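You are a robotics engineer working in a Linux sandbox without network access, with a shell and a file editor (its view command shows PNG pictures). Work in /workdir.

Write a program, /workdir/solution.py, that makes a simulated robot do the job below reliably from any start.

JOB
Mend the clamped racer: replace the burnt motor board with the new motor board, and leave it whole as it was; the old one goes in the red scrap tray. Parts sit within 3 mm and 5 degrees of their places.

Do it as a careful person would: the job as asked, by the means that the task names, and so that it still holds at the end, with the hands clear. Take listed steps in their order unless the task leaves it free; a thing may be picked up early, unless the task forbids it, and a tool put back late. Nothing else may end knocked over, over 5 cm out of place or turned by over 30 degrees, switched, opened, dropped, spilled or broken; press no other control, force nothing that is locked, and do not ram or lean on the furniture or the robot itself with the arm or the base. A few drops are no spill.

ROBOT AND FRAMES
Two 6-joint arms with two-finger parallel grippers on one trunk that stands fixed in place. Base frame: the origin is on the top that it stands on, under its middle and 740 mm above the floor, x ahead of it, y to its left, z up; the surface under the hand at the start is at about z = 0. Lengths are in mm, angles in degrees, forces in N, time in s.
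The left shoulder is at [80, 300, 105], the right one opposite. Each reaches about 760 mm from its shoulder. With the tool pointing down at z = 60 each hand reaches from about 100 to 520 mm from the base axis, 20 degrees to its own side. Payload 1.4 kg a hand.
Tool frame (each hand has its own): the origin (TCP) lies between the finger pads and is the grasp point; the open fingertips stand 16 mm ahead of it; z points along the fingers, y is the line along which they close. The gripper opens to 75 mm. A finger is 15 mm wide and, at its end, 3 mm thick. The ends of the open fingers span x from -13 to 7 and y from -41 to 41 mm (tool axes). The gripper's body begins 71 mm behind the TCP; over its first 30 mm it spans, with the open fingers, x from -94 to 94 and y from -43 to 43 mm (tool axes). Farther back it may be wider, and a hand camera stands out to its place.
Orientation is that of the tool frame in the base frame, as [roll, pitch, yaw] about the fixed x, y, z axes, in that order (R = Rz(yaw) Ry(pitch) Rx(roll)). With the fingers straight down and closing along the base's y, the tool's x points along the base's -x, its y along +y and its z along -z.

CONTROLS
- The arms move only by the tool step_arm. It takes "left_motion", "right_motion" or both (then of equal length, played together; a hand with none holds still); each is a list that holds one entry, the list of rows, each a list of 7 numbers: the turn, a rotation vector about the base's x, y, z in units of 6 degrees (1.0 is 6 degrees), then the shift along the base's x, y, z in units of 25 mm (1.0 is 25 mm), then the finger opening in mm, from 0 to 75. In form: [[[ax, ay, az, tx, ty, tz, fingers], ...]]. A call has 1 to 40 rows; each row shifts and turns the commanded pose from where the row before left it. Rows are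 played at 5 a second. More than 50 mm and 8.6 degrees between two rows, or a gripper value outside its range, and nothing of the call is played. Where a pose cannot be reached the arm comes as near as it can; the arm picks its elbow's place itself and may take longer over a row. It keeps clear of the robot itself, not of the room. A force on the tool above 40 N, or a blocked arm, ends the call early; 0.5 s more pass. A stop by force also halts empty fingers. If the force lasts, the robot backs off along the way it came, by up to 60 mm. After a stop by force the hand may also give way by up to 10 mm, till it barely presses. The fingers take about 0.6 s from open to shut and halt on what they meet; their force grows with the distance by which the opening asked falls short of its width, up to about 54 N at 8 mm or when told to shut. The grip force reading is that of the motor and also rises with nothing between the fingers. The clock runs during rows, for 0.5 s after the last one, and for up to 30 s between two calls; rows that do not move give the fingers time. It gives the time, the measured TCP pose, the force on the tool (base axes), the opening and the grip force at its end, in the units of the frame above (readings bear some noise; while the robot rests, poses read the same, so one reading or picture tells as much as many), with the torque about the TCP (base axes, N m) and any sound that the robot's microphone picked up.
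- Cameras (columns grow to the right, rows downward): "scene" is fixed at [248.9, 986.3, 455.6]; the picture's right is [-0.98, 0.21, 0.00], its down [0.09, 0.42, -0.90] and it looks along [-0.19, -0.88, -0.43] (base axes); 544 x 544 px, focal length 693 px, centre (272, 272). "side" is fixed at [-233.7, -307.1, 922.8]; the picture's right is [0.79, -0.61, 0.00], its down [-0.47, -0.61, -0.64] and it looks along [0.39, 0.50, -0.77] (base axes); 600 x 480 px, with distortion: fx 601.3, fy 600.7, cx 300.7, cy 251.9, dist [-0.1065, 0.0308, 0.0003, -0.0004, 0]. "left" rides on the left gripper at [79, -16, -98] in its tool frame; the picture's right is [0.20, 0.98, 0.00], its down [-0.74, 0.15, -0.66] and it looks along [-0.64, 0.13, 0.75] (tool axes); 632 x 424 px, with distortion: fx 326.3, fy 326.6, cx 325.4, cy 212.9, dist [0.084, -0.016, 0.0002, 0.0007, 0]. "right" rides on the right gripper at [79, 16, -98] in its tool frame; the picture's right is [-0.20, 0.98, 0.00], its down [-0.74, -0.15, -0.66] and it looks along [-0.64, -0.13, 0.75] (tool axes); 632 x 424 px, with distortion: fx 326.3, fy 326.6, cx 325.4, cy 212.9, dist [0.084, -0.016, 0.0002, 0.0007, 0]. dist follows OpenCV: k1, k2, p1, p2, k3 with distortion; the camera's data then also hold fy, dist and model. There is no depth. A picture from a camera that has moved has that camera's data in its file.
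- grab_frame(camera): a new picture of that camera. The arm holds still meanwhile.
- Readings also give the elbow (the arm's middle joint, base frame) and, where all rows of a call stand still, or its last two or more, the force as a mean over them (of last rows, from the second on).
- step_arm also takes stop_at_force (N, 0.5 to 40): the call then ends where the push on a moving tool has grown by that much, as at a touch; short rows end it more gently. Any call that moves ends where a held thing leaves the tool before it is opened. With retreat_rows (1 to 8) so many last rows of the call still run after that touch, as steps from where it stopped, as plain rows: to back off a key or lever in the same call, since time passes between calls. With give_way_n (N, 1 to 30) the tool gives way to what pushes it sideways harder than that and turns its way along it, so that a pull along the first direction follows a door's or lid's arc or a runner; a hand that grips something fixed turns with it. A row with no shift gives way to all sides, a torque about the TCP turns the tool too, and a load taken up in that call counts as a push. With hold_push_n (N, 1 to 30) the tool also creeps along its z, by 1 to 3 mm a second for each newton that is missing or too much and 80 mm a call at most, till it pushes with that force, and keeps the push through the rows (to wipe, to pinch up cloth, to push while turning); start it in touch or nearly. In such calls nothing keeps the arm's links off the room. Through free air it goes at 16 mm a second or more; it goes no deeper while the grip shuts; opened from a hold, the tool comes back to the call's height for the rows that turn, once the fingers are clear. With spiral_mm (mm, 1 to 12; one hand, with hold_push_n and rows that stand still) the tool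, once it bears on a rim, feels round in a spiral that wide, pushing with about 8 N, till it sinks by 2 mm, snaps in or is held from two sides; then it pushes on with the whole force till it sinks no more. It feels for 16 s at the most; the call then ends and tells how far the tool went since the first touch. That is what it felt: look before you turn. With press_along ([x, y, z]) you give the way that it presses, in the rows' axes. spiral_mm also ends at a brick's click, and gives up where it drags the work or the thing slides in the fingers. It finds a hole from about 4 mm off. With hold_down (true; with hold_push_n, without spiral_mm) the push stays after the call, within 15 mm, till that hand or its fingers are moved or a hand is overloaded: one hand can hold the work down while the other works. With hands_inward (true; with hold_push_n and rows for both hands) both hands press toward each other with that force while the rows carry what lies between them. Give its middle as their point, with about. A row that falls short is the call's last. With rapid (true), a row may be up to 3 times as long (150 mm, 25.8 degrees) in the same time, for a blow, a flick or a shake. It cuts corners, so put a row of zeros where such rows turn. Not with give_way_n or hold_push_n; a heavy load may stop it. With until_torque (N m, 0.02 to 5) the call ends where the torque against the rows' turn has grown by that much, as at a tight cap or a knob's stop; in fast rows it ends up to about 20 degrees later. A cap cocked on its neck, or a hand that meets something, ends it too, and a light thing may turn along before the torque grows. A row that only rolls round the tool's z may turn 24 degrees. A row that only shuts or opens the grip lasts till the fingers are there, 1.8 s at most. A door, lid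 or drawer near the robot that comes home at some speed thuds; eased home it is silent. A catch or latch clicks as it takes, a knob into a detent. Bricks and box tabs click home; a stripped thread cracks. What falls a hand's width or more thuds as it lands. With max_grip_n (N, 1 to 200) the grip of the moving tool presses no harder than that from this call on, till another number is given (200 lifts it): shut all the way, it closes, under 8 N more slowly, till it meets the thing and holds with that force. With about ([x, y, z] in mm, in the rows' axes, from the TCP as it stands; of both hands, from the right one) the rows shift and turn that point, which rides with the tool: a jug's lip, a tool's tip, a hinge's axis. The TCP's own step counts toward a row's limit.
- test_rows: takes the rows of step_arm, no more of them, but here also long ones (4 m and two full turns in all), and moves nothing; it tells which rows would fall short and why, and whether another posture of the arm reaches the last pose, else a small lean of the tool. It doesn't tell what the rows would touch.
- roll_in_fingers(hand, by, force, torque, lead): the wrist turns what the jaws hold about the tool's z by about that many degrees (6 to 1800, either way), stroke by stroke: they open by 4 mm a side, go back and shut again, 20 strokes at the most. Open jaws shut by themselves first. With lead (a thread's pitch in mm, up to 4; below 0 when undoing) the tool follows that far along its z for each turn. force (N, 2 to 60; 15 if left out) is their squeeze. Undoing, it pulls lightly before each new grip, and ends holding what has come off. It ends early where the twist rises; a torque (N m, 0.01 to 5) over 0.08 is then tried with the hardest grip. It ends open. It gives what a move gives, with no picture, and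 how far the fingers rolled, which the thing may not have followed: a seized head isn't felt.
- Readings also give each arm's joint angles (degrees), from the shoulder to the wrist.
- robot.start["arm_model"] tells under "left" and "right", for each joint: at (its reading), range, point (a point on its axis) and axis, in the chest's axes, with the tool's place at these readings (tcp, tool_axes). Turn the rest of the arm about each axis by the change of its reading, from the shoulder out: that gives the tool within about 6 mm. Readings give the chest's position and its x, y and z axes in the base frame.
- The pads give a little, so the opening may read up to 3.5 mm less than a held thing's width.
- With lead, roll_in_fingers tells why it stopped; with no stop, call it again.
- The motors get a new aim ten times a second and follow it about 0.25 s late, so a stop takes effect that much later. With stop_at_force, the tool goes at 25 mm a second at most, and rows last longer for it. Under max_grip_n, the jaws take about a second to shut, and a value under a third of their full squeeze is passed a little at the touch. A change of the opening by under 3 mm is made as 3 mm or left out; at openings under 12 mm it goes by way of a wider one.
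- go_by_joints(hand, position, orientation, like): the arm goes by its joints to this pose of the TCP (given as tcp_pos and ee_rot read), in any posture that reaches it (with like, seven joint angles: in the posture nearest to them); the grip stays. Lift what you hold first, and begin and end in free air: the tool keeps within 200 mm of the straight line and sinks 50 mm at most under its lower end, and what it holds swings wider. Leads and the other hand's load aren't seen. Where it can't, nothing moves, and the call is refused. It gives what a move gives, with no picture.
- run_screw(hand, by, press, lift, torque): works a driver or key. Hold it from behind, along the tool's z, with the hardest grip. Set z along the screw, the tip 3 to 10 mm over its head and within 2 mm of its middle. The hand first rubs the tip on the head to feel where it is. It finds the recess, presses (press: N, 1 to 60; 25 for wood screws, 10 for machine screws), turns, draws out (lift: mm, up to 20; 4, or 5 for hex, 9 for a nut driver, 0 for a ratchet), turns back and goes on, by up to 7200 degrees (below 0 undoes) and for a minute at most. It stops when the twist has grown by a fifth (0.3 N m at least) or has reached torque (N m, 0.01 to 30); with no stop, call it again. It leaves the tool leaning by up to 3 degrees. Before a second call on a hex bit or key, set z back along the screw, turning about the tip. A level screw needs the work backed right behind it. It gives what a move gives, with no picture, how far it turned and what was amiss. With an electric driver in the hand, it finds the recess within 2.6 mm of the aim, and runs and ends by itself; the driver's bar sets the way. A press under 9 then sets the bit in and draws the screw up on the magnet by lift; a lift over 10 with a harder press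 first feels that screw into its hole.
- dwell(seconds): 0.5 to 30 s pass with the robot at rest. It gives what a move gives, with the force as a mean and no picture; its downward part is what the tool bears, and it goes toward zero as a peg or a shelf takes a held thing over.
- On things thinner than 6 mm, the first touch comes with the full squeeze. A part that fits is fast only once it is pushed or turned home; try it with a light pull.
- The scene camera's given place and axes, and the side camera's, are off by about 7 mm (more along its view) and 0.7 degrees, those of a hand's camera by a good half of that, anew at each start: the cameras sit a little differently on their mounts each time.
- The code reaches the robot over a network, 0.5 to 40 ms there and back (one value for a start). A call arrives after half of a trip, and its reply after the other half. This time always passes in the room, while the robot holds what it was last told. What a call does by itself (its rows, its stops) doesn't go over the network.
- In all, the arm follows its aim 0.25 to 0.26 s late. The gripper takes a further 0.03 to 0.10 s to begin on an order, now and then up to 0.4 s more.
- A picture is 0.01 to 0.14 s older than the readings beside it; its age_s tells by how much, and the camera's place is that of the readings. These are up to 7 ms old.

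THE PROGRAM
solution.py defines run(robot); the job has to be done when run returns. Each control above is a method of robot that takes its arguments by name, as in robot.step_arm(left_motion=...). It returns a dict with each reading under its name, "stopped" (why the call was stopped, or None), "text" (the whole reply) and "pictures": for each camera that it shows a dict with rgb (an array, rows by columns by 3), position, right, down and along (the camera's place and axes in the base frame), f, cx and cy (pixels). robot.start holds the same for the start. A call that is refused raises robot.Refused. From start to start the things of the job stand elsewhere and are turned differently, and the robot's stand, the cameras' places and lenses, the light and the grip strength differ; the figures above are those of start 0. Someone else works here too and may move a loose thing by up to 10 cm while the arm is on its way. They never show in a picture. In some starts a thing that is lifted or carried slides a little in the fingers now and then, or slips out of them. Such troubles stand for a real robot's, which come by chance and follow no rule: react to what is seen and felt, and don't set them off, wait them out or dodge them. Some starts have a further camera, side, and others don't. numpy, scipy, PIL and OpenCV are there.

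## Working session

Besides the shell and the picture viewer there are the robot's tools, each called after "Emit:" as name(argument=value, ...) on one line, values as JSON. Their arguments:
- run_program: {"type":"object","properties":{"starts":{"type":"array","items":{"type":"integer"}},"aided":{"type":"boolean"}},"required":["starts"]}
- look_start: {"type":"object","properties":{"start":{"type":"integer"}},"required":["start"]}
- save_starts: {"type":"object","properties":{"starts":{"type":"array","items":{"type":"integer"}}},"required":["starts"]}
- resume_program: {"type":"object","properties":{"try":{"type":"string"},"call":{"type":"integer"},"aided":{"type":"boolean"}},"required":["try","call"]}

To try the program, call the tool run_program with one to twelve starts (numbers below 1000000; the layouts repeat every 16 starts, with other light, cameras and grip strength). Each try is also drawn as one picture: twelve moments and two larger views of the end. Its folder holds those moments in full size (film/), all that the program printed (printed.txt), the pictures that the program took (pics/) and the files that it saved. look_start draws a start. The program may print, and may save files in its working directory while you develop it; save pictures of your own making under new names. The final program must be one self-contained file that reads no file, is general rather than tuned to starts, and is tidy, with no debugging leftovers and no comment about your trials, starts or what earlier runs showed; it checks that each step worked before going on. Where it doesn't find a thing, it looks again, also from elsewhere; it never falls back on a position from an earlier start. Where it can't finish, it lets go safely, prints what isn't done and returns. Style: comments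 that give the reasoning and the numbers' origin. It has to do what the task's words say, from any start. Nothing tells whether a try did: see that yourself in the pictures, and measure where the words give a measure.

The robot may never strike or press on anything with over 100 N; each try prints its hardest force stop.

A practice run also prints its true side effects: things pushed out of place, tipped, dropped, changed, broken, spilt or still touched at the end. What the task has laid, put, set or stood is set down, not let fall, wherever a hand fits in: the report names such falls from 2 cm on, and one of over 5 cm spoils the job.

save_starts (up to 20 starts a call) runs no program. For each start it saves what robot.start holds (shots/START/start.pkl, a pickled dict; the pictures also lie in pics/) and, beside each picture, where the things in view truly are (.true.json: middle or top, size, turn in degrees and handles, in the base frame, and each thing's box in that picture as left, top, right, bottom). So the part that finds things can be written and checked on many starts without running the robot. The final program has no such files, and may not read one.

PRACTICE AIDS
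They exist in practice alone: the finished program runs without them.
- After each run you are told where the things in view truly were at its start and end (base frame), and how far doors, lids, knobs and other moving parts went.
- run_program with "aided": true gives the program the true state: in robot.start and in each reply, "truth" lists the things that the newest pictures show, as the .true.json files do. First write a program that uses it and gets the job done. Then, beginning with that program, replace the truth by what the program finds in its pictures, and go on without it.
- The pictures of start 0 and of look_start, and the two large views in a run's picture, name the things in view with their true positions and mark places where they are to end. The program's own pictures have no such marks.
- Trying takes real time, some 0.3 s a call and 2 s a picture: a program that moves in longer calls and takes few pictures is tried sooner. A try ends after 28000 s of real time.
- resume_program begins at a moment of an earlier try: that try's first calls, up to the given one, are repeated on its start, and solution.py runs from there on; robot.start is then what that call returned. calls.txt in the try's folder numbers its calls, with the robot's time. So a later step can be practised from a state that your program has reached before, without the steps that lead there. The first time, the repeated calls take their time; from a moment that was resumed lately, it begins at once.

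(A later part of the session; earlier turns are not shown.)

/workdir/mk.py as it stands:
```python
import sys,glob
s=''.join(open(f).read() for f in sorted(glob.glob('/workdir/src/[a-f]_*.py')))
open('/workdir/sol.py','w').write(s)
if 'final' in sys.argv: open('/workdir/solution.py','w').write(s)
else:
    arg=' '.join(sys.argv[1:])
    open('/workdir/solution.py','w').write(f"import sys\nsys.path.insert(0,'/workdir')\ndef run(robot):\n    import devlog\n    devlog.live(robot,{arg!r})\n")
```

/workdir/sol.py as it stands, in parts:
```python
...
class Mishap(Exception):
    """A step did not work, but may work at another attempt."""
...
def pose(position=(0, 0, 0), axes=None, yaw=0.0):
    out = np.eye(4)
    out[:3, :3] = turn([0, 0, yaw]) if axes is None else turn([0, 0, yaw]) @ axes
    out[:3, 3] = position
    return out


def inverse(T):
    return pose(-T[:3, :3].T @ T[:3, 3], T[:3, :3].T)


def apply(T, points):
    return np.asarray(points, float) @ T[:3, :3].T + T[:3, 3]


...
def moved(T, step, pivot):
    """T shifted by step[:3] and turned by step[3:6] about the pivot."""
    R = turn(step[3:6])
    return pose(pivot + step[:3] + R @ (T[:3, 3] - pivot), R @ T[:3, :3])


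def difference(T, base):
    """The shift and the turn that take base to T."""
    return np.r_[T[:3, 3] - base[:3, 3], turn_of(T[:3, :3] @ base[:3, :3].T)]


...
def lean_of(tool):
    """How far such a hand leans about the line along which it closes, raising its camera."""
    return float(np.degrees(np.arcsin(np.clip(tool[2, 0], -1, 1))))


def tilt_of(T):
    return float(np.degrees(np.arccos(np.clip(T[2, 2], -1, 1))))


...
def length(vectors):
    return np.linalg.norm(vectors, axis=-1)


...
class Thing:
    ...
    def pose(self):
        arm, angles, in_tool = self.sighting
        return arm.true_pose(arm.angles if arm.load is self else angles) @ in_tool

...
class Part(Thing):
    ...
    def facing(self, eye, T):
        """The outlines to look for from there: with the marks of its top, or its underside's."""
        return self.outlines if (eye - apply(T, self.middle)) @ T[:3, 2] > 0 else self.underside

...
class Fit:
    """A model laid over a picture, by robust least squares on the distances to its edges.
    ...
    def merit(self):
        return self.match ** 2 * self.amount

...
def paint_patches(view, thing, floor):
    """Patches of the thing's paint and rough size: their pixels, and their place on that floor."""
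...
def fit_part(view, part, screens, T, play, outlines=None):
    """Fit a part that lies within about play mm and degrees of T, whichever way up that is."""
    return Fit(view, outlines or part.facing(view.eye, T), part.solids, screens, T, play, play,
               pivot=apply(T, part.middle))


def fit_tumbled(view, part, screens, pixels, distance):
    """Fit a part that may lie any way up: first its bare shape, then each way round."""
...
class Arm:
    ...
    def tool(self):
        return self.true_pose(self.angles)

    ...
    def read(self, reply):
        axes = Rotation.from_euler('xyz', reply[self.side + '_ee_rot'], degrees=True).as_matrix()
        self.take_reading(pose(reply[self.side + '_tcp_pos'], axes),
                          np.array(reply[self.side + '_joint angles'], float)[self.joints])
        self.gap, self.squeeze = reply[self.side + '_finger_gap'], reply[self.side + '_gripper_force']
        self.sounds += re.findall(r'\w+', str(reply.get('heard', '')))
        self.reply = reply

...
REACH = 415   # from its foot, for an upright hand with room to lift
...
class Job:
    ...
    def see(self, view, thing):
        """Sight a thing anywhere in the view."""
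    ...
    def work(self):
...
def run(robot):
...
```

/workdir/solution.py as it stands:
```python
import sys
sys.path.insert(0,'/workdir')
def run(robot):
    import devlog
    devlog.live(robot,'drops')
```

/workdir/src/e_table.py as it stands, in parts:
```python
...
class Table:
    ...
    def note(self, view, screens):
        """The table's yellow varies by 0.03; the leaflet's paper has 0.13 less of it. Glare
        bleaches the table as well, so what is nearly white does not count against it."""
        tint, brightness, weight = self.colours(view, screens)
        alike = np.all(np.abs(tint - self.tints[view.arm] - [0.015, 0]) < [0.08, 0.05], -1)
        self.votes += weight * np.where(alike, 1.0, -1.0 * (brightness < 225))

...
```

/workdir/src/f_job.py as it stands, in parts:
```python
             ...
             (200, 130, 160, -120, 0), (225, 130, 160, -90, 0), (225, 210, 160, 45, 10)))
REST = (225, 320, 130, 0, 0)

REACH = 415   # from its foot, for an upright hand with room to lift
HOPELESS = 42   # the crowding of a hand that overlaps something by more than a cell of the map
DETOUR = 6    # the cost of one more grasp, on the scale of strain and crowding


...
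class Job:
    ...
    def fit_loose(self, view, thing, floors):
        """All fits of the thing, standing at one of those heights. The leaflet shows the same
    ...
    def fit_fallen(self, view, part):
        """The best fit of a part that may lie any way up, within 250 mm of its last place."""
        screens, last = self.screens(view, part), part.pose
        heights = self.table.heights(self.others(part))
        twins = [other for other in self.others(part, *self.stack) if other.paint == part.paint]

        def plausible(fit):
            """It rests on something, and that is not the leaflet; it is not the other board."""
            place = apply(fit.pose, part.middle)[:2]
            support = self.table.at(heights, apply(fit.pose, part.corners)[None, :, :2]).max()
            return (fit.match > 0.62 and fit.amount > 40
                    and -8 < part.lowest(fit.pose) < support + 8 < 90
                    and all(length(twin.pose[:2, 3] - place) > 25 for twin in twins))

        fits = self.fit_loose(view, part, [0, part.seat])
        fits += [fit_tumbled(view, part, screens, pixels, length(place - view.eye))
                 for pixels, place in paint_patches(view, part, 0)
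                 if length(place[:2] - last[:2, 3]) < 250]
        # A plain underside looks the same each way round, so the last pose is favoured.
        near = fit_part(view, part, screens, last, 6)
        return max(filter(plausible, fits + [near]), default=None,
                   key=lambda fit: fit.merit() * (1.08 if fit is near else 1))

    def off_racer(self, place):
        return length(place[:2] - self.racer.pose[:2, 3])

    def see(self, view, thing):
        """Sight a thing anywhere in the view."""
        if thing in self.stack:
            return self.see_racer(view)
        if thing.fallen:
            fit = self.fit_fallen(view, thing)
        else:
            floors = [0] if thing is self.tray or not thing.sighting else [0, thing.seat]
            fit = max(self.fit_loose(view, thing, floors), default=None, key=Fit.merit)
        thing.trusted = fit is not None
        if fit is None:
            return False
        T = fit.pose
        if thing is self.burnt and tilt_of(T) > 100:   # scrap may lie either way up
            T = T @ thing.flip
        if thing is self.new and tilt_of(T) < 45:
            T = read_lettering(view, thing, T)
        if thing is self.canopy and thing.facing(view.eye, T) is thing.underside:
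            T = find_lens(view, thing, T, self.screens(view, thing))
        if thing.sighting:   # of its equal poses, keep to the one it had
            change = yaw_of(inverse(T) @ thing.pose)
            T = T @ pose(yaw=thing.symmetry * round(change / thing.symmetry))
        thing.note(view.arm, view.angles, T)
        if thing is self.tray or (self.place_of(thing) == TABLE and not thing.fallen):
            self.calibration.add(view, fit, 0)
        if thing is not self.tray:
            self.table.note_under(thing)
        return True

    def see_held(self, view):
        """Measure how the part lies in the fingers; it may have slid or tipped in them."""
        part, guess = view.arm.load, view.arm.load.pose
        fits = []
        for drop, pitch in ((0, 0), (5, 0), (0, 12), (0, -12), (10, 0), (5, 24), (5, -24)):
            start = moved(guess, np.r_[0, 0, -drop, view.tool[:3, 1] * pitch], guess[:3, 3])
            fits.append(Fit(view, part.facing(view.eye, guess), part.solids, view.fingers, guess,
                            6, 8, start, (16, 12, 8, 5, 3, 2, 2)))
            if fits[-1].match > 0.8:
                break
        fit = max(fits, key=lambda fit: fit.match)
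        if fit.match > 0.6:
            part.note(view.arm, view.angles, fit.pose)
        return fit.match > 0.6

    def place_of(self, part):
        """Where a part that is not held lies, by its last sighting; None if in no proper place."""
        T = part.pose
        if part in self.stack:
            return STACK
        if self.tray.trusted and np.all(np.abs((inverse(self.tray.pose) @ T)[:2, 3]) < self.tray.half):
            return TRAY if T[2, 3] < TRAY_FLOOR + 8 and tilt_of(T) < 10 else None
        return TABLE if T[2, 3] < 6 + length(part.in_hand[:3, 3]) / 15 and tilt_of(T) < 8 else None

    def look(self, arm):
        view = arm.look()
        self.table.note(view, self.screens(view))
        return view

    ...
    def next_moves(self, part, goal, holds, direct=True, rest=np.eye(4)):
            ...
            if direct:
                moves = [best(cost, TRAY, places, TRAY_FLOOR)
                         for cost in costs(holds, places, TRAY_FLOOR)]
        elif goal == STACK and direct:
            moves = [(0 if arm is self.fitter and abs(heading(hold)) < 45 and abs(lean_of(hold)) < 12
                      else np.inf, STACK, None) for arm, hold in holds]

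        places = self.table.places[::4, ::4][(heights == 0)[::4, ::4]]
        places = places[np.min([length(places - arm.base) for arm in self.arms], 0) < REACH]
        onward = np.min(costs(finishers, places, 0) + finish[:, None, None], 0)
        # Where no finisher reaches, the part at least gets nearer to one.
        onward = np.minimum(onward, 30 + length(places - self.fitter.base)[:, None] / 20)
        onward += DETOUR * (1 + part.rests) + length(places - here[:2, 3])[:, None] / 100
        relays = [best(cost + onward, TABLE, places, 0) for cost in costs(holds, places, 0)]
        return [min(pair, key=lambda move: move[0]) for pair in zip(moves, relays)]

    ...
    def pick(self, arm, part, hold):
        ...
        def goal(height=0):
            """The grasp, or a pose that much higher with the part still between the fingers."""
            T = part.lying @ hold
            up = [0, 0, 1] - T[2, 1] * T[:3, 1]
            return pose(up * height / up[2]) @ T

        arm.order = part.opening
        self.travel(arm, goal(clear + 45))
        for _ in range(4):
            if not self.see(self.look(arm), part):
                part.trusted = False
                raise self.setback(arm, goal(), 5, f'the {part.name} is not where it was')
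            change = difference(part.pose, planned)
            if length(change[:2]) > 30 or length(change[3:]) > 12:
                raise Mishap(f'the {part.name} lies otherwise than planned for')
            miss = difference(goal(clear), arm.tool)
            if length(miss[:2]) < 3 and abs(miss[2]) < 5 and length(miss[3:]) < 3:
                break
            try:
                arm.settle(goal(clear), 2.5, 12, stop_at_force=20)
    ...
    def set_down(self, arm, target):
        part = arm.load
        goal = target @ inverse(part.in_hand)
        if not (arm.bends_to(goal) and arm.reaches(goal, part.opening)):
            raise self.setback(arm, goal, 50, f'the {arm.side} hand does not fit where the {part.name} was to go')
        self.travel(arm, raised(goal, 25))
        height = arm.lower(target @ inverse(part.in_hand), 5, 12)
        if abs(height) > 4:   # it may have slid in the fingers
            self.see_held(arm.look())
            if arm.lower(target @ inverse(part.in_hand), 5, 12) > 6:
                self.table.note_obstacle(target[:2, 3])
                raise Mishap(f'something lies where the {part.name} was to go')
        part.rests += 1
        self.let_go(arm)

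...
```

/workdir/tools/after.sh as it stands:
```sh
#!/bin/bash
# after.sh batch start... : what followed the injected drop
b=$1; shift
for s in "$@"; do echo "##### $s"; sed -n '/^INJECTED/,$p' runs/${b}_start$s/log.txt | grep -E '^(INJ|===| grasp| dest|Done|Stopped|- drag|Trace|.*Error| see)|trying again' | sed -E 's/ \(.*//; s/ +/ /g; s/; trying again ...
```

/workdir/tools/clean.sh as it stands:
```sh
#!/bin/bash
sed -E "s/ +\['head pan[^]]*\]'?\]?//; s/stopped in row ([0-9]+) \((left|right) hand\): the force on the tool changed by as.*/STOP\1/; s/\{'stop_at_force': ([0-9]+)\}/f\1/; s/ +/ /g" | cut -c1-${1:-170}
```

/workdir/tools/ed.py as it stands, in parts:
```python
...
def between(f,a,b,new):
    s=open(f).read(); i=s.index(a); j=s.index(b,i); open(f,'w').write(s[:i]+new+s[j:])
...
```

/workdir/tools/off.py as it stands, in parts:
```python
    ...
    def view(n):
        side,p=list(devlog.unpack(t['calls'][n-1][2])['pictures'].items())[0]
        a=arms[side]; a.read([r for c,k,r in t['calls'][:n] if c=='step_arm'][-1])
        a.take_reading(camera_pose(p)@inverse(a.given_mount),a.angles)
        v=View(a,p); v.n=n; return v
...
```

```bash
cd /workdir; N=70 tools/after.sh 032 101 103
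```

```text
##### 101
INJECTED . [6, 'S', 25] height 79|the . left the fingers!| see#42 . [251 166 35] yaw -120 tilt 176| grasp left 0 lean 24 wl -21 wrist 95 rest 180| see#45 . [253 166 35] yaw -30 tilt 179|the . lies otherwise than planned for!| grasp left 180 lean 32 wl -32 wrist 5 rest 94| see#49 . [252 164 36] yaw -30 tilt 179| see#52 . [252. 164. 37] yaw -30 tilt 178| dest on the table [190. 540 29] yaw 0 tilt 94|the left hand does not fit where the . was to go!| dest on the table [141 528 29] yaw 15 tilt 94|the left hand does not fit where the . was to go!| dest on the table [190. 572 29] yaw 0 tilt 94|the left hand does not fit where the . was to go!| dest on the table [ 91 499 29] yaw -29 tilt 94| see#70 . [ 90 497 28] yaw -28 tilt 86| grasp left 180 lean -42 wl 44 wrist 69 rest 0| NO x1|the . is not where it was!| see#75 . [ 97 494 29] yaw -9 tilt 99| grasp left 0 lean -90 wl 9 wrist 71 rest 90| see#78 . [ 93 498 24] yaw -41 tilt 86|the . lies otherwise than planned for!| grasp left 180 lean -42 wl 44 wrist 69 rest 0| NO x1|the . is not where it was!| NO x1| see#86 . [ 93 499 24] yaw -119 tilt 86|- drag .| NO x2| see#99 . [ 84 485 24] yaw -39 tilt 86| grasp left 180 lean -42 wl 44 wrist 65 rest 0| see#102 . [ 86 481 26] yaw 58 tilt 89|the . lies otherwise than planned for!|- drag .| see#111 . [111 523 27. ] yaw 53 tilt 89|- drag .| NO x1| see#122 . [136 574 24] yaw -124 tilt 85|- drag .| NO x1| see#133 . [180 602 24. ] yaw -124 tilt 86|- drag .| NO x3| see#148 . [221 576 26] yaw -126 tilt 91|- drag .| see#158 . [265 605 24] yaw -54 tilt 93| grasp left 180 lean 42 wl 45 wrist -92 rest 90| NO x1|the . is not where it was!| NO x1| see#165 . [265 608. 23] yaw -124 tilt 87|- drag .| NO x1| see#176 . [289 564 22] yaw -125 tilt 88|- drag .| NO x2| see#189 . [331 589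 24] yaw -42 tilt 85| grasp left 0 lean 50 wl -35 wrist -83 rest 4| NO x1|the . is not where it was!| see#194 . [334 593. 48] yaw -107 tilt 136| grasp left 0 lean 16 wl -24 wrist 24 rest 180| NO x1|the . is not where it was!| NO x2| see#206 . [331. 589 23] yaw 144 tilt 85| grasp left 0 lean -42 wl 43 wrist 97 rest 0| see#209 . [330 585 25. ] yaw -139 tilt 89|
##### 103
INJECTED . [6, 'S', 70] height 78|the . left the fingers!| see#43 . [281 145 34] yaw 70 tilt 177|- drag .| see#52 . [285 196 34] yaw 70 tilt 179| grasp left 180 lean -8 wl 7 wrist 95 rest 180| see#55 . [283 195 34] yaw 70 tilt 178| see#58 . [283 195. 34] yaw 70 tilt 178| dest on the table [268. 220. 36.] yaw -44 tilt 180|something lies where the . was to go!| dest on the table [396. 412. 36.] yaw 45 tilt 180|something lies where the . was to go!| dest on the table [140. 44. 36.] yaw -44 tilt 180|the . left the fingers!| NO x26|Stopped: the . is nowhere to be seen.|
```

```bash
cd /workdir; cat runs/02[5-7]_*/log.txt | grep ' dest on the table' | sed -E 's/.*\[ *([-0-9.]+) +([-0-9.]+).*/\1 \2/' | awk '{printf "%d,%d ", $1,$2}' | tr ' ' '\n' | sort | uniq -c | sort -k2 -n | awk '{printf "%s(%s) ", $2,$1}'; echo; cat runs/02[5-7]_*/log.txt | grep ' held#' | sed -E 's/.*\(([0-9.]+)\/.*/\1/' | sort -n | awk '{a[NR]=$1} END{print NR, a[1],a[2],a[3],a[5],a[10],a[20],a[int(NR/2)]}'; sed -n '/^INJECTED/,$p' runs/032_start103/log.txt | sed -n '20,62p' | tools/clean.sh 150
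```

```text
369 0.66 0.71 0.72 0.76 0.81 0.83 0.94
- pick canopy
 #54 t119.2 l n22 d[ -0. -16.8 4.8] p[273.4 196.1 108.3] F[ 1.6 -0.7 0.7] gap 72.2/0.0 
 see#55 canopy [283.4 195.4 34.9] yaw 70.8 tilt 178.9 (0.63/99 0.66/103 0.64/100 0.71/102 0.48/46 0.56/55 0.43/45 0.39/42 0.39/49 0.58/71 0.50/53 0.42
 #56 t123.1 l n4 d[ -6.1 -0.9 -46.7] f20 p[264.7 196.1 63.8] F[ 0.2 -0.3 0.9] gap 72.2/0.1 
 #57 t123.8 l n1 d[ 2.2 -1.7 -2.3] f20 p[266.1 194.4 61.8] F[ 0.8 -0.3 0.4] gap 72.2/0.1 
 see#58 canopy [283.8 195. 34.5] yaw 70.7 tilt 178.0 (0.61/117 0.67/116 0.61/117 0.61/117 0.43/68 0.48/63 0.38/58 0.50/60 0.40/59 0.42/62 0.38/61 0.50
 #59 t127.2 l n9 d[ 1. 0.6 -31.6] f8 p[267.8 194.8 30.6] F[ 1.3 -1.4 1. ] gap 72.2/0.2 
 lower -> 0.7
 #60 t128.5 l n3 d[0. 0. 0.] p[267.7 194.8 29.6] F[ 0. -0.6 0.7] gap 53.4/56.6 
 dest on the table [268. 220. 36.] yaw -44.4 tilt 180.0
- set_down
 #62 t131.7 l n3 d[ 0.4 -0.1 41.6] p[265.3 195.1 67.4] F[-0.5 0. -0.9] gap 52.6/56.6 
 #63 t136.2 l n20 d[-10.2 22.5 -1.7] p[259.4 215.1 68.2] F[0.1 0.7 0.7] gap 52.6/56.8 
 #64 t136.9 l n1 d[ -4.4 2.5 -12.4] p[254.5 218.2 60.4] F[ 2.2 -2.3 4.9] gap 52.6/57.3 
 #65 t138.0 l n11 d[ 0.2 -0.4 -41.3] f5 p[253.4 218.2 61. ] F[ 0.8 0.4 -0.6] gap 52.6/57.0 STOP3
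 #66 t139.1 l n11 d[ 1.3 -0.4 -41.9] f5 p[252.9 218.3 61. ] F[-0.8 -0.2 0.1] gap 52.6/56.7 STOP3
 lower -> 30.1
 held#67 [ 6.1 0. -6. ] [179.6 0. 12.6] NO [266.5 220.9 66.3] yaw -44.5 tilt 179.8 (0.32/36 0.32/36 0.32/36 0.32/36 0.32/36 0.51/74 0.32/36)
 #68 t140.5 l n11 d[ 1.2 -0.7 -42.1] f5 p[252.9 218.4 61. ] F[-0.9 -0.4 0.5] gap 52.6/57.5 STOP3
 #69 t141.8 l n11 d[ 1.8 -0.6 -41.9] f5 p[252.9 218.5 61. ] F[-0.3 0.8 0.1] gap 52.6/57.0 STOP4
 lower -> 30.1
something lies where the canopy was to go; trying again
 #70 t143.3 l n5 d[ 0.4 -0.2 45.5] p[254.5 217.8 103.4] F[-0.4 0.4 -0.5] gap 52.6/57.0 
 dest on the table [396. 412. 36.] yaw 45.6 tilt 180.0
- set_down
 #72 t148.6 l n16 d[133.4 186. -37.9] p[387.8 402.3 68.6] F[-2.2 -2.5 -1.8] gap 52.6/57.0 
 #73 t149.3 l n1 d[ 0.1 1.5 -10.1] p[389.4 404.3 61.8] F[-0.8 -0.5 0.4] gap 52.6/56.9 
 #74 t150.6 l n11 d[ -1.8 -0.7 -40.2] f5 p[388.1 403.9 59.5] F[-0.5 -0.1 0.2] gap 52.6/56.5 STOP4
 #75 t152.0 l n10 d[ -0.5 -0.3 -37.9] f5 p[386.7 403.1 58.2] F[-1.5 -0.8 -0.8] gap 52.6/56.5 STOP4
 lower -> 24.5
 held#76 [ 6.1 0. -6. ] [179.6 0. 12.6] NO [394.4 410.9 60.7] yaw 45.8 tilt 179.2 (0.31/36 0.35/37 0.35/37 0.35/37 0.35/37 0.39/52 0.32/44)
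 #77 t153.6 l n10 d[ 1.4 1. -36.8] f5 p[386.2 403.4 58.5] F[-0.6 -0.1 -0.6] gap 52.6/56.4 STOP5
 #78 t154.8 l n10 d[ 1.4 0.2 -36.9] f5 p[389.5 404.7 57.1] F[ 2.8 0.5 -0.1] gap 52.6/56.8 STOP3
 lower -> 23.6
something lies where the canopy was to go; trying again
 #79 t156.6 l n6 d[ 0.1 -0. 51.2] p[390. 404.7 101.6] F[3.7 1.2 1.4] gap 52.6/57.0 
 dest on the table [140. 44. 36.] yaw -44.4 tilt 180.0
- set_down
 #81 t161.7 l n19 d[-258.4 -352.2 -22.3] p[208.4 175.7 121.6] F[ 1.6 -1. 0.8] gap 2.0/57.3 stopped in row 15 (left hand): the held thing left the tool
the canopy left the fingers; trying again
 #82 t163.2 l n3 d[0. 0. 0.] p[208.7 169.6 120.5] F[ 0.3 1. -0.1] gap 60.1/0.1 
 #83 t163.9 l n1 d[-0. -0. 0.] p[208.7 169.6 120.5] F[0. 0.6 0.8] gap 60.1/0.0 
- find canopy
```

```bash
cd /workdir; python - <<'EOF'
from tools.ed import *
between(F,"        fits = self.fit_loose(view, part, [0, part.seat])\n","    def off_racer",'''        fits = self.fit_loose(view, part, [0, part.seat])
        fits += [fit_tumbled(view, part, screens, pixels, length(place - view.eye))
                 for pixels, place in paint_patches(view, part, 0)
                 if length(place[:2] - last[:2, 3]) < 250]
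        # Its plain faces look much alike, so a pose far from the last one needs more proof.
        ranked = [(fit.merit(), fit) for fit in fits if fit.match > 0.72]
        for yaw in part.grasps:
            fit = fit_part(view, part, screens, last @ pose(yaw=yaw), 6)
            ranked.append((fit.merit() * (1.2 if yaw else 1.3), fit))
        ranked = [pair for pair in ranked if plausible(pair[1])]
        return max(ranked, key=lambda pair: pair[0])[1] if ranked else None

''')
sub(F,"if thing is self.canopy and thing.facing(view.eye, T) is thing.underside:","if thing is self.canopy and tilt_of(T) > 135:")
between(F,"    def see_held","    def place_of",'''    def see_held(self, view):
        """Measure how the part lies in the fingers; it may have slid or swung between the pads."""
        part, pads, fits = view.arm.load, apply(view.tool, [0, 0, 8]), []
        for drop, pitch in SLIPS:
            if abs(pitch) > 30 and max(fit.match for fit in fits) > 0.6:
                break
            start = moved(part.pose, np.r_[0, 0, -drop, view.tool[:3, 1] * pitch], pads)
            fits.append(Fit(view, part.facing(view.eye, start), part.solids, view.fingers, start,
                            6, 8, reaches=(16, 12, 8, 5, 3, 2, 2)))
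            if fits[-1].match > 0.8:
                break
        fit = max(fits, key=lambda fit: fit.match * (fit.amount > 40))
        if fit.match > 0.6:
            part.note(view.arm, view.angles, fit.pose)
        return fit.match > 0.6

''')
sub(F,"REST = (225, 320, 130, 0, 0)\n","""REST = (225, 320, 130, 0, 0)

# How a part may have slid (mm) and swung (degrees) in the fingers, the likeliest first.
SLIPS = [(0, 0), (5, 0), (0, 12), (0, -12), (10, 0), (5, 24), (5, -24), (20, 0)]
SLIPS += [(drop, sign * pitch) for pitch in (40, 60, 80) for sign in (1, -1) for drop in (0, 15)]
""")
sub(F,"""            if not self.see(self.look(arm), part):
                part.trusted = False
""","""            # A hand that leans far hides the part from its camera; it goes by the last sight.
            if not self.see(self.look(arm), part) and abs(lean_of(goal())) < 30:
                part.trusted = False
""")
sub(F,"""            self.see_held(arm.look())
            if arm.lower""","""            self.see_held(arm.look())
            if length(difference(target @ inverse(part.in_hand), goal)[3:]) > 15:
                raise Mishap(f'the {part.name} has swung in the fingers')
            if arm.lower""")
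sub(F,"""        places = places[np.min([length(places - arm.base) for arm in self.arms], 0) < REACH]
""","""        # Behind the arms' feet nothing was seen from near by.
        places = places[(np.min([length(places - arm.base) for arm in self.arms], 0) < REACH)
                        & (places[:, 0] > self.fitter.base[0])]
""")
EOF
python mk.py drops; python devlog.py 032_start103 -q | sed -n '/held#67/,$p' | cut -c1-330 | head; grep -h 'dest' runs/02[5-7]_*/log.txt | head -3; cat runs/02[5-7]_*/log.txt | grep ' held#' | sed -E 's/.*\([0-9.]+\/([0-9]+).*/\1/' | sort -n | head -3
```

```text
 held#67 [ 2.5  0.2 18.3] [-176.8    0.1  -31.1]  [266.6 220.9  41.7] yaw -44.4 tilt 168.1 (0.32/36 0.32/35 0.31/37 0.40/55 0.35/36 0.35/35 0.43/58 0.85/81)
 lower -> 7.0
something lies where the canopy was to go; trying again
 dest on the table [140.  60.  36.] yaw -74.4 tilt 180.0
- set_down
TAPE DIVERGES at 74 step_arm step_arm ['left_motion', 'stop_at_force'] ['left_motion']
end of tape
calls 73 pics 20 MB 224 cpu 33.8 offsets [-0.   0.3 -0.9 -2.8  2.7  2.2] [ 0. -0.  0.  0.  0.  0.]
 dest [ 252. -324.    0.] yaw -0.4 tilt 0.0
 dest [ 332. -324.    0.] yaw -0.1 tilt 0.0
 dest [332.  12.   0.] yaw 15.0 tilt 0.0
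105
113
116
```

```bash
cd /workdir; python - <<'EOF'
from tools.ed import *
between(F,"SLIPS = [","\nREACH","SLIPS = ((0, 0), (5, 0), (0, 12), (0, -12), (10, 0), (5, 24), (5, -24), (20, 0), (20, 15), (20, -15))\n")
sub(F,"""            if abs(pitch) > 30 and max(fit.match for fit in fits) > 0.6:
                break
""","")
sub(F,"fit = max(fits, key=lambda fit: fit.match * (fit.amount > 40))","fit = max(fits, key=lambda fit: fit.match)")
sub(F,"""            if length(difference(target @ inverse(part.in_hand), goal)[3:]) > 15:
                raise Mishap(f'the {part.name} has swung in the fingers')
""","")
EOF
python mk.py drops; python devlog.py 032_start101 -q | sed -n '/left the fingers/,$p' | grep -E '^( see| grasp| dest|TAPE|- drag)|trying' | cut -c1-100 | head -30; rm -rf runs/*/pics; df -h /workdir | tail -1
```

```text
the canopy left the fingers; trying again
 see#42 canopy [251.4 166.2  35.8] yaw -120.6 tilt 176.5 (0.78/109 0.75/96 0.77/97 0.76/108 0.37/61 
 grasp left 0 lean 24 world lean -21 wrist 95 rest 180
 see#45 canopy [253.2 166.3  35.8] yaw -30.3 tilt 179.3 (0.38/62 0.40/63 0.39/61 0.32/45 0.11/10 0.6
the canopy lies otherwise than planned for; trying again
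 grasp left 180 lean 32 world lean -32 wrist 5 rest 94
 see#49 canopy [252.5 164.7  36.5] yaw -30.2 tilt 179.4 (0.53/71 0.59/76 0.59/79 0.55/73 0.14/7 0.52
 see#52 canopy [252.  164.   37.5] yaw -30.1 tilt 178.6 (0.11/23 0.51/76 0.52/80 0.45/68 0.46/68 0.4
 dest on the table [190.  540.1  29.1] yaw 0.2 tilt 94.0
the left hand does not fit where the canopy was to go; trying again
 dest on the table [141.3 528.7  29.1] yaw 15.2 tilt 94.0
the left hand does not fit where the canopy was to go; trying again
 dest on the table [190.  572.1  29.1] yaw 0.2 tilt 94.0
the left hand does not fit where the canopy was to go; trying again
 dest on the table [ 91.6 499.1  29.1] yaw -29.8 tilt 94.0
 see#70 canopy [ 90.8 497.7  28.5] yaw 149.3 tilt 86.4 (0.34/43 0.33/42 0.20/22 0.92/80 0.91/79 0.57
 grasp left 0 lean -42 world lean 44 wrist 68 rest 0
TAPE DIVERGES at 73 grab_frame step_arm ['camera'] ['left_motion']
/dev/vda        252G  3.8G   78G   5% /
```

```bash
cd /workdir; python - <<'EOF'
from tools.ed import *
between(F,"def run(robot):","        print('Not done:', '; '",'''def run(robot):
    job = Job(robot)
    try:
        job.work()
        print('Done: the new motor board is in the racer, the burnt one in the tray.')
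    except Exception as reason:   # whatever stops the work, the hand still has to let go safely
        print(f'Stopped: {reason}.')
''')
EOF
python mk.py; awk 'length>100{print FILENAME":"FNR": "$0}' src/*.py | cut -c1-150; python -m pyflakes sol.py 2>&1 | head; python - <<'EOF'
import re,collections
s=open('/workdir/sol.py').read()
names=re.findall(r'(?:def|class) (\w+)',s)+re.findall(r'^([A-Z_]+) =',s,re.M)+re.findall(r'self\.(\w+)',s)
for n in sorted(set(names)):
    c=len(re.findall(r'\b'+n+r'\b',s))
    if c<2: print('unused',n)
EOF
```

```text
src/b_models.py:146:     outlines = [Outline(prism(edge, 7.5, 10), 'blue', True, 'blue')] + holes(1.75, 'blue') + outlines
src/b_models.py:190:     outlines = [Outline(body, 'green', True, 'green'), Outline(mark, 'white on green', outer='green')]
src/b_models.py:226:         outlines += [Outline(apply(pose([x, y, 0], yaw=yaw), rectangle(6.7, 11.8, -2.4, 2.4, 56.45)),
src/c_vision.py:53:                          y * k + 2 * p2 * x * y + p1 * (r2 + 2 * y * y)], -1) * self.focal + self.centre
src/c_vision.py:57:         return self.place[:3, :3] @ np.r_[cv2.undistortPoints(flat, np.eye(3), self.lens).ravel(), 1]
src/c_vision.py:81:             free &= np.where(speed < 0, at, 0).max(1).clip(0) >= np.where(speed < 0, 1, at).min(1).clip(None, 1)
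src/c_vision.py:101:     points = first + (last - first) * np.concatenate([np.arange(1, n + 1) / (n + 1) for n in counts])[:, None]
src/c_vision.py:121:     peak = (slope >= np.roll(slope, 1, 1)) & (slope > np.roll(slope, -1, 1)) & (np.abs(offsets) <= reach)
src/c_vision.py:159:                 slope = np.stack([((view.project(world + 0.01 * axis) - pixels) * normals).sum(1) / 0.01
src/c_vision.py:161:                 jacobian = np.c_[slope, np.radians(np.cross(world - pivot - state[:3], slope)), kind]
src/c_vision.py:164:                 weighted = jacobian.T * trust * share / (1 + (miss / scale) ** 2) ** 2 / (2 * scale) ** 2
src/c_vision.py:217:         fits.append(Fit(view, thing.outlines, thing.solids, screens, guess @ pose(yaw=yaw), shift, 4))
src/c_vision.py:227:     red = view.sample(view.project(apply(T, np.stack([X, Y, np.full_like(X, thing.height)], -1))))[..., 0]
src/c_vision.py:241:         return np.where(black, 1, -1)[view.shows(points, screens + planes_of(canopy.solids[:-1], T))].sum()
src/c_vision.py:288:             other, _, other_size = convex_shape(view.project(view.eye + ray * distance + body @ R.T))
src/d_arm.py:23:         self.given_mount = inverse(self.chain(self.angles)[0]) @ camera_pose(robot.start['pictures'][side])
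src/d_arm.py:80:         self.gap, self.squeeze = reply[self.side + '_finger_gap'], reply[self.side + '_gripper_force']
src/d_arm.py:109:                 self.read(self.robot.step_arm(**self.motion(steps[first:first + 40], self.order), **options))
src/d_arm.py:136:         return [(pose(place, self.true_pose(seed)[:3, :3]), seed) for place, seed in zip(places, seeds)]
src/f_job.py:16: SLIPS = ((0, 0), (5, 0), (0, 12), (0, -12), (10, 0), (5, 24), (5, -24), (20, 0), (20, 15), (20, -15))
src/f_job.py:59:         outlines = self.racer.outlines + [outline.placed(pose([0, 0, part.seat])) for part in self.stack[-1:]
src/f_job.py:195:         if self.tray.trusted and np.all(np.abs((inverse(self.tray.pose) @ T)[:2, 3]) < self.tray.half):
src/f_job.py:321:         needed = (places[:, 2] + lack.max(1) - length(places[:, None, :2] - places[:, :2]) / 2).max(1)
src/f_job.py:377:                 out.append(np.where(length(places - arm.base)[:, None] < REACH, common + cost, np.inf))
src/f_job.py:400:             moves = [(0 if arm is self.fitter and abs(heading(hold)) < 45 and abs(lean_of(hold)) < 12
src/f_job.py:417:         cost, where, target = self.next_moves(part, goal, [(arm, hold)], direct, part.resting(hold))[0]
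src/f_job.py:562:             raise self.setback(arm, goal, 50, f'the {arm.side} hand does not fit where the {part.name} was to go')
src/f_job.py:589:             if length(miss[:2]) < within and -3 < miss[2] < 1.5 and abs(miss[5]) < 1 and length(miss[3:5]) < 2:
src/f_job.py:638:         if part not in self.stack and self.off_racer(part.pose[:3, 3]) < 10 and self.see_racer(view):
python3.13: No module named pyflakes
unused run
```

Emit:
run_program(starts=[128,129,130,131,132,133,134,135,136,137,138,143])

```text
start 128: the program ran to its end; ended at 286 s after 171 calls; force stops 0; side effects: none; picture: runs/033_start128/film.png
truly, at the start (base frame, mm): new motor board middle [151.0, 14.0, 5.0], turned -95.0 degrees; drone canopy middle [197.0, 160.0, 58.0], turned -90.0 degrees; red scrap tray top [200.0, 450.0, 4.0], turned -90.0 degrees; leaflet middle [404.0, 237.0, 133.0], turned -92.0 degrees; glue gun middle [565.0, -360.0, 18.0], turned -86.0 degrees; scrap tray middle [200.0, 450.0, 13.0], turned -90.0 degrees
truly, at the end (base frame, mm): new motor board middle [205.0, 160.0, 49.0], turned -90.0 degrees; drone canopy middle [197.0, 160.0, 58.0], turned -90.0 degrees; burnt motor board middle [197.0, 450.0, 9.0], turned -90.0 degrees; red scrap tray top [200.0, 450.0, 4.0], turned -90.0 degrees; scrap tray middle [200.0, 450.0, 13.0], turned -90.0 degrees; leaflet middle [404.0, 237.0, 133.0], turned -92.0 degrees; glue gun middle [565.0, -360.0, 18.0], turned -86.0 degrees
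Done: the new motor board is in the racer, the burnt one in the tray.

start 129: the program ran to its end; ended at 278 s after 161 calls; force stops 0; side effects: none; picture: runs/033_start129/film.png
truly, at the start (base frame, mm): new motor board middle [197.0, -140.0, 5.0], turned 102.0 degrees; drone canopy middle [197.0, 60.0, 58.0], turned -90.0 degrees; red scrap tray top [200.0, 350.0, 4.0], turned -90.0 degrees; scrap tray middle [200.0, 350.0, 13.0], turned -90.0 degrees; glue gun middle [565.0, -460.0, 18.0], turned -86.0 degrees; leaflet middle [495.0, 112.0, 133.0], turned -81.0 degrees; duct tape middle [565.0, 580.0, 24.0], turned -94.0 degrees
truly, at the end (base frame, mm): new motor board middle [205.0, 60.0, 49.0], turned -90.0 degrees; drone canopy middle [197.0, 60.0, 58.0], turned -89.0 degrees; burnt motor board middle [196.0, 363.0, 9.0], turned 0.0 degrees; red scrap tray top [200.0, 350.0, 4.0], turned -90.0 degrees; scrap tray middle [200.0, 350.0, 13.0], turned -90.0 degrees; leaflet middle [495.0, 112.0, 133.0], turned -81.0 degrees; glue gun middle [565.0, -460.0, 18.0], turned -86.0 degrees; duct tape middle [565.0, 580.0, 24.0], turned -94.0 degrees
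Done: the new motor board is in the racer, the burnt one in the tray.

start 130: the program ran to its end; ended at 285 s after 180 calls; force stops 0; side effects: none; picture: runs/033_start130/film.png
truly, at the start (base frame, mm): new motor board middle [101.0, -67.0, 5.0], turned -115.0 degrees; drone canopy middle [197.0, 160.0, 58.0], turned -90.0 degrees; red scrap tray top [200.0, 450.0, 4.0], turned -90.0 degrees; leaflet middle [541.0, 255.0, 133.0], turned -99.0 degrees; glue gun middle [565.0, -360.0, 18.0], turned -86.0 degrees; scrap tray middle [200.0, 450.0, 13.0], turned -90.0 degrees; duct tape middle [565.0, 680.0, 24.0], turned -94.0 degrees
truly, at the end (base frame, mm): new motor board middle [205.0, 160.0, 49.0], turned -90.0 degrees; drone canopy middle [197.0, 160.0, 58.0], turned -90.0 degrees; burnt motor board middle [198.0, 451.0, 9.0], turned -90.0 degrees; red scrap tray top [200.0, 450.0, 4.0], turned -90.0 degrees; scrap tray middle [200.0, 450.0, 13.0], turned -90.0 degrees; leaflet middle [541.0, 255.0, 133.0], turned -99.0 degrees; glue gun middle [565.0, -360.0, 18.0], turned -86.0 degrees
the new motor board lies otherwise than planned for; trying again
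Done: the new motor board is in the racer, the burnt one in the tray.

start 131: the program ran to its end; ended at 287 s after 177 calls; force stops 0; side effects: none; picture: runs/033_start131/film.png
truly, at the start (base frame, mm): new motor board middle [244.0, -164.0, 5.0], turned 82.0 degrees; drone canopy middle [197.0, 60.0, 58.0], turned -90.0 degrees; red scrap tray top [200.0, 350.0, 4.0], turned -90.0 degrees; leaflet middle [499.0, 157.0, 133.0], turned -109.0 degrees; scrap tray middle [200.0, 350.0, 13.0], turned -90.0 degrees; glue gun middle [565.0, -460.0, 18.0], turned -86.0 degrees; duct tape middle [565.0, 580.0, 24.0], turned -94.0 degrees
truly, at the end (base frame, mm): new motor board middle [205.0, 60.0, 49.0], turned -90.0 degrees; drone canopy middle [197.0, 60.0, 58.0], turned -90.0 degrees; burnt motor board middle [197.0, 361.0, 9.0], turned 1.0 degrees; red scrap tray top [200.0, 350.0, 4.0], turned -90.0 degrees; scrap tray middle [200.0, 350.0, 13.0], turned -90.0 degrees; leaflet middle [499.0, 157.0, 133.0], turned -109.0 degrees; glue gun middle [565.0, -460.0, 18.0], turned -86.0 degrees; duct tape middle [565.0, 580.0, 24.0], turned -94.0 degrees
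Done: the new motor board is in the racer, the burnt one in the tray.

start 132: the program ran to its end; ended at 244 s after 155 calls; force stops 0; side effects: none; picture: runs/033_start132/film.png
truly, at the start (base frame, mm): new motor board middle [168.0, -59.0, 5.0], turned -96.0 degrees; drone canopy middle [197.0, 60.0, 58.0], turned -90.0 degrees; red scrap tray top [200.0, 350.0, 4.0], turned -90.0 degrees; leaflet middle [496.0, 31.0, 133.0], turned -86.0 degrees; scrap tray middle [200.0, 350.0, 13.0], turned -90.0 degrees; glue gun middle [565.0, -460.0, 18.0], turned -86.0 degrees; duct tape middle [565.0, 580.0, 24.0], turned -94.0 degrees
truly, at the end (base frame, mm): new motor board middle [205.0, 60.0, 49.0], turned -90.0 degrees; drone canopy middle [197.0, 60.0, 58.0], turned -90.0 degrees; burnt motor board middle [197.0, 361.0, 9.0], turned -105.0 degrees; red scrap tray top [200.0, 350.0, 4.0], turned -90.0 degrees; scrap tray middle [200.0, 350.0, 13.0], turned -90.0 degrees; glue gun middle [565.0, -460.0, 18.0], turned -86.0 degrees; leaflet middle [496.0, 31.0, 133.0], turned -86.0 degrees
Done: the new motor board is in the racer, the burnt one in the tray.

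start 133: the program ran to its end; ended at 287 s after 186 calls; force stops 0; side effects: none; picture: runs/033_start133/film.png
truly, at the start (base frame, mm): new motor board middle [126.0, -192.0, 5.0], turned -30.0 degrees; drone canopy middle [247.0, 60.0, 58.0], turned -90.0 degrees; red scrap tray top [250.0, 350.0, 4.0], turned -90.0 degrees; scrap tray middle [250.0, 350.0, 13.0], turned -90.0 degrees; leaflet middle [505.0, 179.0, 133.0], turned -86.0 degrees; glue gun middle [615.0, -460.0, 18.0], turned -86.0 degrees; duct tape middle [615.0, 580.0, 24.0], turned -94.0 degrees
truly, at the end (base frame, mm): new motor board middle [255.0, 60.0, 49.0], turned -90.0 degrees; drone canopy middle [247.0, 60.0, 58.0], turned -90.0 degrees; burnt motor board middle [249.0, 351.0, 9.0], turned -90.0 degrees; red scrap tray top [250.0, 350.0, 4.0], turned -90.0 degrees; scrap tray middle [250.0, 350.0, 13.0], turned -90.0 degrees; leaflet middle [505.0, 179.0, 133.0], turned -86.0 degrees; glue gun middle [615.0, -460.0, 18.0], turned -86.0 degrees
Done: the new motor board is in the racer, the burnt one in the tray.

start 134: the program ran to its end; ended at 368 s after 259 calls; force stops 0; side effects: none; picture: runs/033_start134/film.png
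truly, at the start (base frame, mm): new motor board middle [67.0, -147.0, 5.0], turned 74.0 degrees; drone canopy middle [197.0, 60.0, 58.0], turned -90.0 degrees; red scrap tray top [200.0, 350.0, 4.0], turned -90.0 degrees; scrap tray middle [200.0, 350.0, 13.0], turned -90.0 degrees; glue gun middle [565.0, -460.0, 18.0], turned -86.0 degrees; leaflet middle [450.0, -11.0, 133.0], turned -92.0 degrees; duct tape middle [565.0, 580.0, 24.0], turned -94.0 degrees
truly, at the end (base frame, mm): new motor board middle [205.0, 61.0, 49.0], turned -90.0 degrees; drone canopy middle [197.0, 60.0, 58.0], turned -90.0 degrees; burnt motor board middle [195.0, 359.0, 9.0], turned -105.0 degrees; red scrap tray top [200.0, 350.0, 4.0], turned -90.0 degrees; scrap tray middle [200.0, 350.0, 13.0], turned -90.0 degrees; leaflet middle [450.0, -11.0, 133.0], turned -92.0 degrees; glue gun middle [565.0, -460.0, 18.0], turned -86.0 degrees; duct tape middle [565.0, 580.0, 24.0], turned -94.0 degrees
the new motor board lies otherwise than planned for; trying again
the new motor board left the fingers; trying again
the canopy lies otherwise than planned for; trying again
Done: the new motor board is in the racer, the burnt one in the tray.

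start 135: the program ran to its end; ended at 245 s after 158 calls; force stops 0; side effects: none; picture: runs/033_start135/film.png
truly, at the start (base frame, mm): new motor board middle [161.0, -100.0, 5.0], turned 120.0 degrees; drone canopy middle [247.0, 60.0, 58.0], turned -90.0 degrees; red scrap tray top [250.0, 350.0, 4.0], turned -90.0 degrees; scrap tray middle [250.0, 350.0, 13.0], turned -90.0 degrees; glue gun middle [615.0, -460.0, 18.0], turned -86.0 degrees; leaflet middle [499.0, 65.0, 133.0], turned -76.0 degrees; duct tape middle [615.0, 580.0, 24.0], turned -94.0 degrees
truly, at the end (base frame, mm): new motor board middle [255.0, 60.0, 49.0], turned -90.0 degrees; drone canopy middle [247.0, 60.0, 58.0], turned -90.0 degrees; burnt motor board middle [247.0, 351.0, 9.0], turned -90.0 degrees; red scrap tray top [250.0, 350.0, 4.0], turned -90.0 degrees; scrap tray middle [250.0, 350.0, 13.0], turned -90.0 degrees; leaflet middle [499.0, 65.0, 133.0], turned -76.0 degrees; glue gun middle [615.0, -460.0, 18.0], turned -86.0 degrees
Done: the new motor board is in the racer, the burnt one in the tray.

start 136: the program ran to its end; ended at 279 s after 183 calls; force stops 0; side effects: none; picture: runs/033_start136/film.png
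truly, at the start (base frame, mm): new motor board middle [242.0, -216.0, 5.0], turned 87.0 degrees; drone canopy middle [247.0, 60.0, 58.0], turned -90.0 degrees; red scrap tray top [250.0, 350.0, 4.0], turned -90.0 degrees; scrap tray middle [250.0, 350.0, 13.0], turned -90.0 degrees; leaflet middle [580.0, 153.0, 133.0], turned -98.0 degrees; glue gun middle [615.0, -460.0, 18.0], turned -86.0 degrees; duct tape middle [615.0, 580.0, 24.0], turned -94.0 degrees
truly, at the end (base frame, mm): new motor board middle [255.0, 60.0, 49.0], turned -90.0 degrees; drone canopy middle [247.0, 60.0, 58.0], turned -90.0 degrees; burnt motor board middle [246.0, 351.0, 9.0], turned -90.0 degrees; red scrap tray top [250.0, 350.0, 4.0], turned -90.0 degrees; scrap tray middle [250.0, 350.0, 13.0], turned -90.0 degrees; leaflet middle [580.0, 153.0, 133.0], turned -98.0 degrees; glue gun middle [615.0, -460.0, 18.0], turned -86.0 degrees
Done: the new motor board is in the racer, the burnt one in the tray.

start 137: the program ran to its end; ended at 286 s after 174 calls; force stops 0; side effects: none; picture: runs/033_start137/film.png
truly, at the start (base frame, mm): new motor board middle [174.0, -63.0, 5.0], turned 50.0 degrees; drone canopy middle [197.0, 60.0, 58.0], turned -90.0 degrees; red scrap tray top [200.0, 350.0, 4.0], turned -90.0 degrees; scrap tray middle [200.0, 350.0, 13.0], turned -90.0 degrees; glue gun middle [565.0, -460.0, 18.0], turned -86.0 degrees; leaflet middle [492.0, 44.0, 133.0], turned -97.0 degrees; duct tape middle [565.0, 580.0, 24.0], turned -94.0 degrees
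truly, at the end (base frame, mm): new motor board middle [205.0, 60.0, 49.0], turned -90.0 degrees; drone canopy middle [197.0, 60.0, 58.0], turned -91.0 degrees; burnt motor board middle [200.0, 363.0, 9.0], turned -105.0 degrees; red scrap tray top [200.0, 350.0, 4.0], turned -90.0 degrees; scrap tray middle [200.0, 350.0, 13.0], turned -90.0 degrees; leaflet middle [492.0, 44.0, 133.0], turned -97.0 degrees; glue gun middle [565.0, -460.0, 18.0], turned -86.0 degrees; duct tape middle [565.0, 580.0, 24.0], turned -94.0 degrees
Done: the new motor board is in the racer, the burnt one in the tray.

start 138: the program ran to its end; ended at 241 s after 158 calls; force stops 0; side effects: none; picture: runs/033_start138/film.png
truly, at the start (base frame, mm): new motor board middle [140.0, -126.0, 5.0], turned -166.0 degrees; drone canopy middle [247.0, 160.0, 58.0], turned -90.0 degrees; red scrap tray top [250.0, 450.0, 4.0], turned -90.0 degrees; leaflet middle [519.0, 266.0, 133.0], turned -107.0 degrees; scrap tray middle [250.0, 450.0, 13.0], turned -90.0 degrees; glue gun middle [615.0, -360.0, 18.0], turned -86.0 degrees
truly, at the end (base frame, mm): new motor board middle [255.0, 160.0, 49.0], turned -90.0 degrees; drone canopy middle [247.0, 160.0, 58.0], turned -90.0 degrees; burnt motor board middle [247.0, 449.0, 9.0], turned -90.0 degrees; red scrap tray top [250.0, 450.0, 4.0], turned -90.0 degrees; scrap tray middle [250.0, 450.0, 13.0], turned -90.0 degrees; leaflet middle [519.0, 266.0, 133.0], turned -107.0 degrees; glue gun middle [615.0, -360.0, 18.0], turned -86.0 degrees
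Done: the new motor board is in the racer, the burnt one in the tray.

start 143: the program ran to its end; ended at 321 s after 213 calls; force stops 0; side effects: none; picture: runs/033_start143/film.png
truly, at the start (base frame, mm): new motor board middle [133.0, -158.0, 5.0], turned 69.0 degrees; drone canopy middle [247.0, -140.0, 58.0], turned -90.0 degrees; red scrap tray top [250.0, 150.0, 4.0], turned -90.0 degrees; leaflet middle [504.0, -156.0, 133.0], turned -86.0 degrees; scrap tray middle [250.0, 150.0, 13.0], turned -90.0 degrees; duct tape middle [615.0, 380.0, 24.0], turned -94.0 degrees; glue gun middle [615.0, -660.0, 18.0], turned -86.0 degrees
truly, at the end (base frame, mm): new motor board middle [255.0, -140.0, 49.0], turned -90.0 degrees; flight controller middle [255.0, -140.0, 59.0], turned -90.0 degrees; drone canopy middle [247.0, -140.0, 58.0], turned -89.0 degrees; burnt motor board middle [247.0, 156.0, 9.0], turned -88.0 degrees; red scrap tray top [250.0, 150.0, 4.0], turned -90.0 degrees; scrap tray middle [250.0, 150.0, 13.0], turned -90.0 degrees; leaflet middle [504.0, -156.0, 133.0], turned -86.0 degrees; duct tape middle [615.0, 380.0, 24.0], turned -94.0 degrees
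the fingers shut to 40.6 mm, which is not the flight controller; trying again
Done: the new motor board is in the racer, the burnt one in the tray.
```

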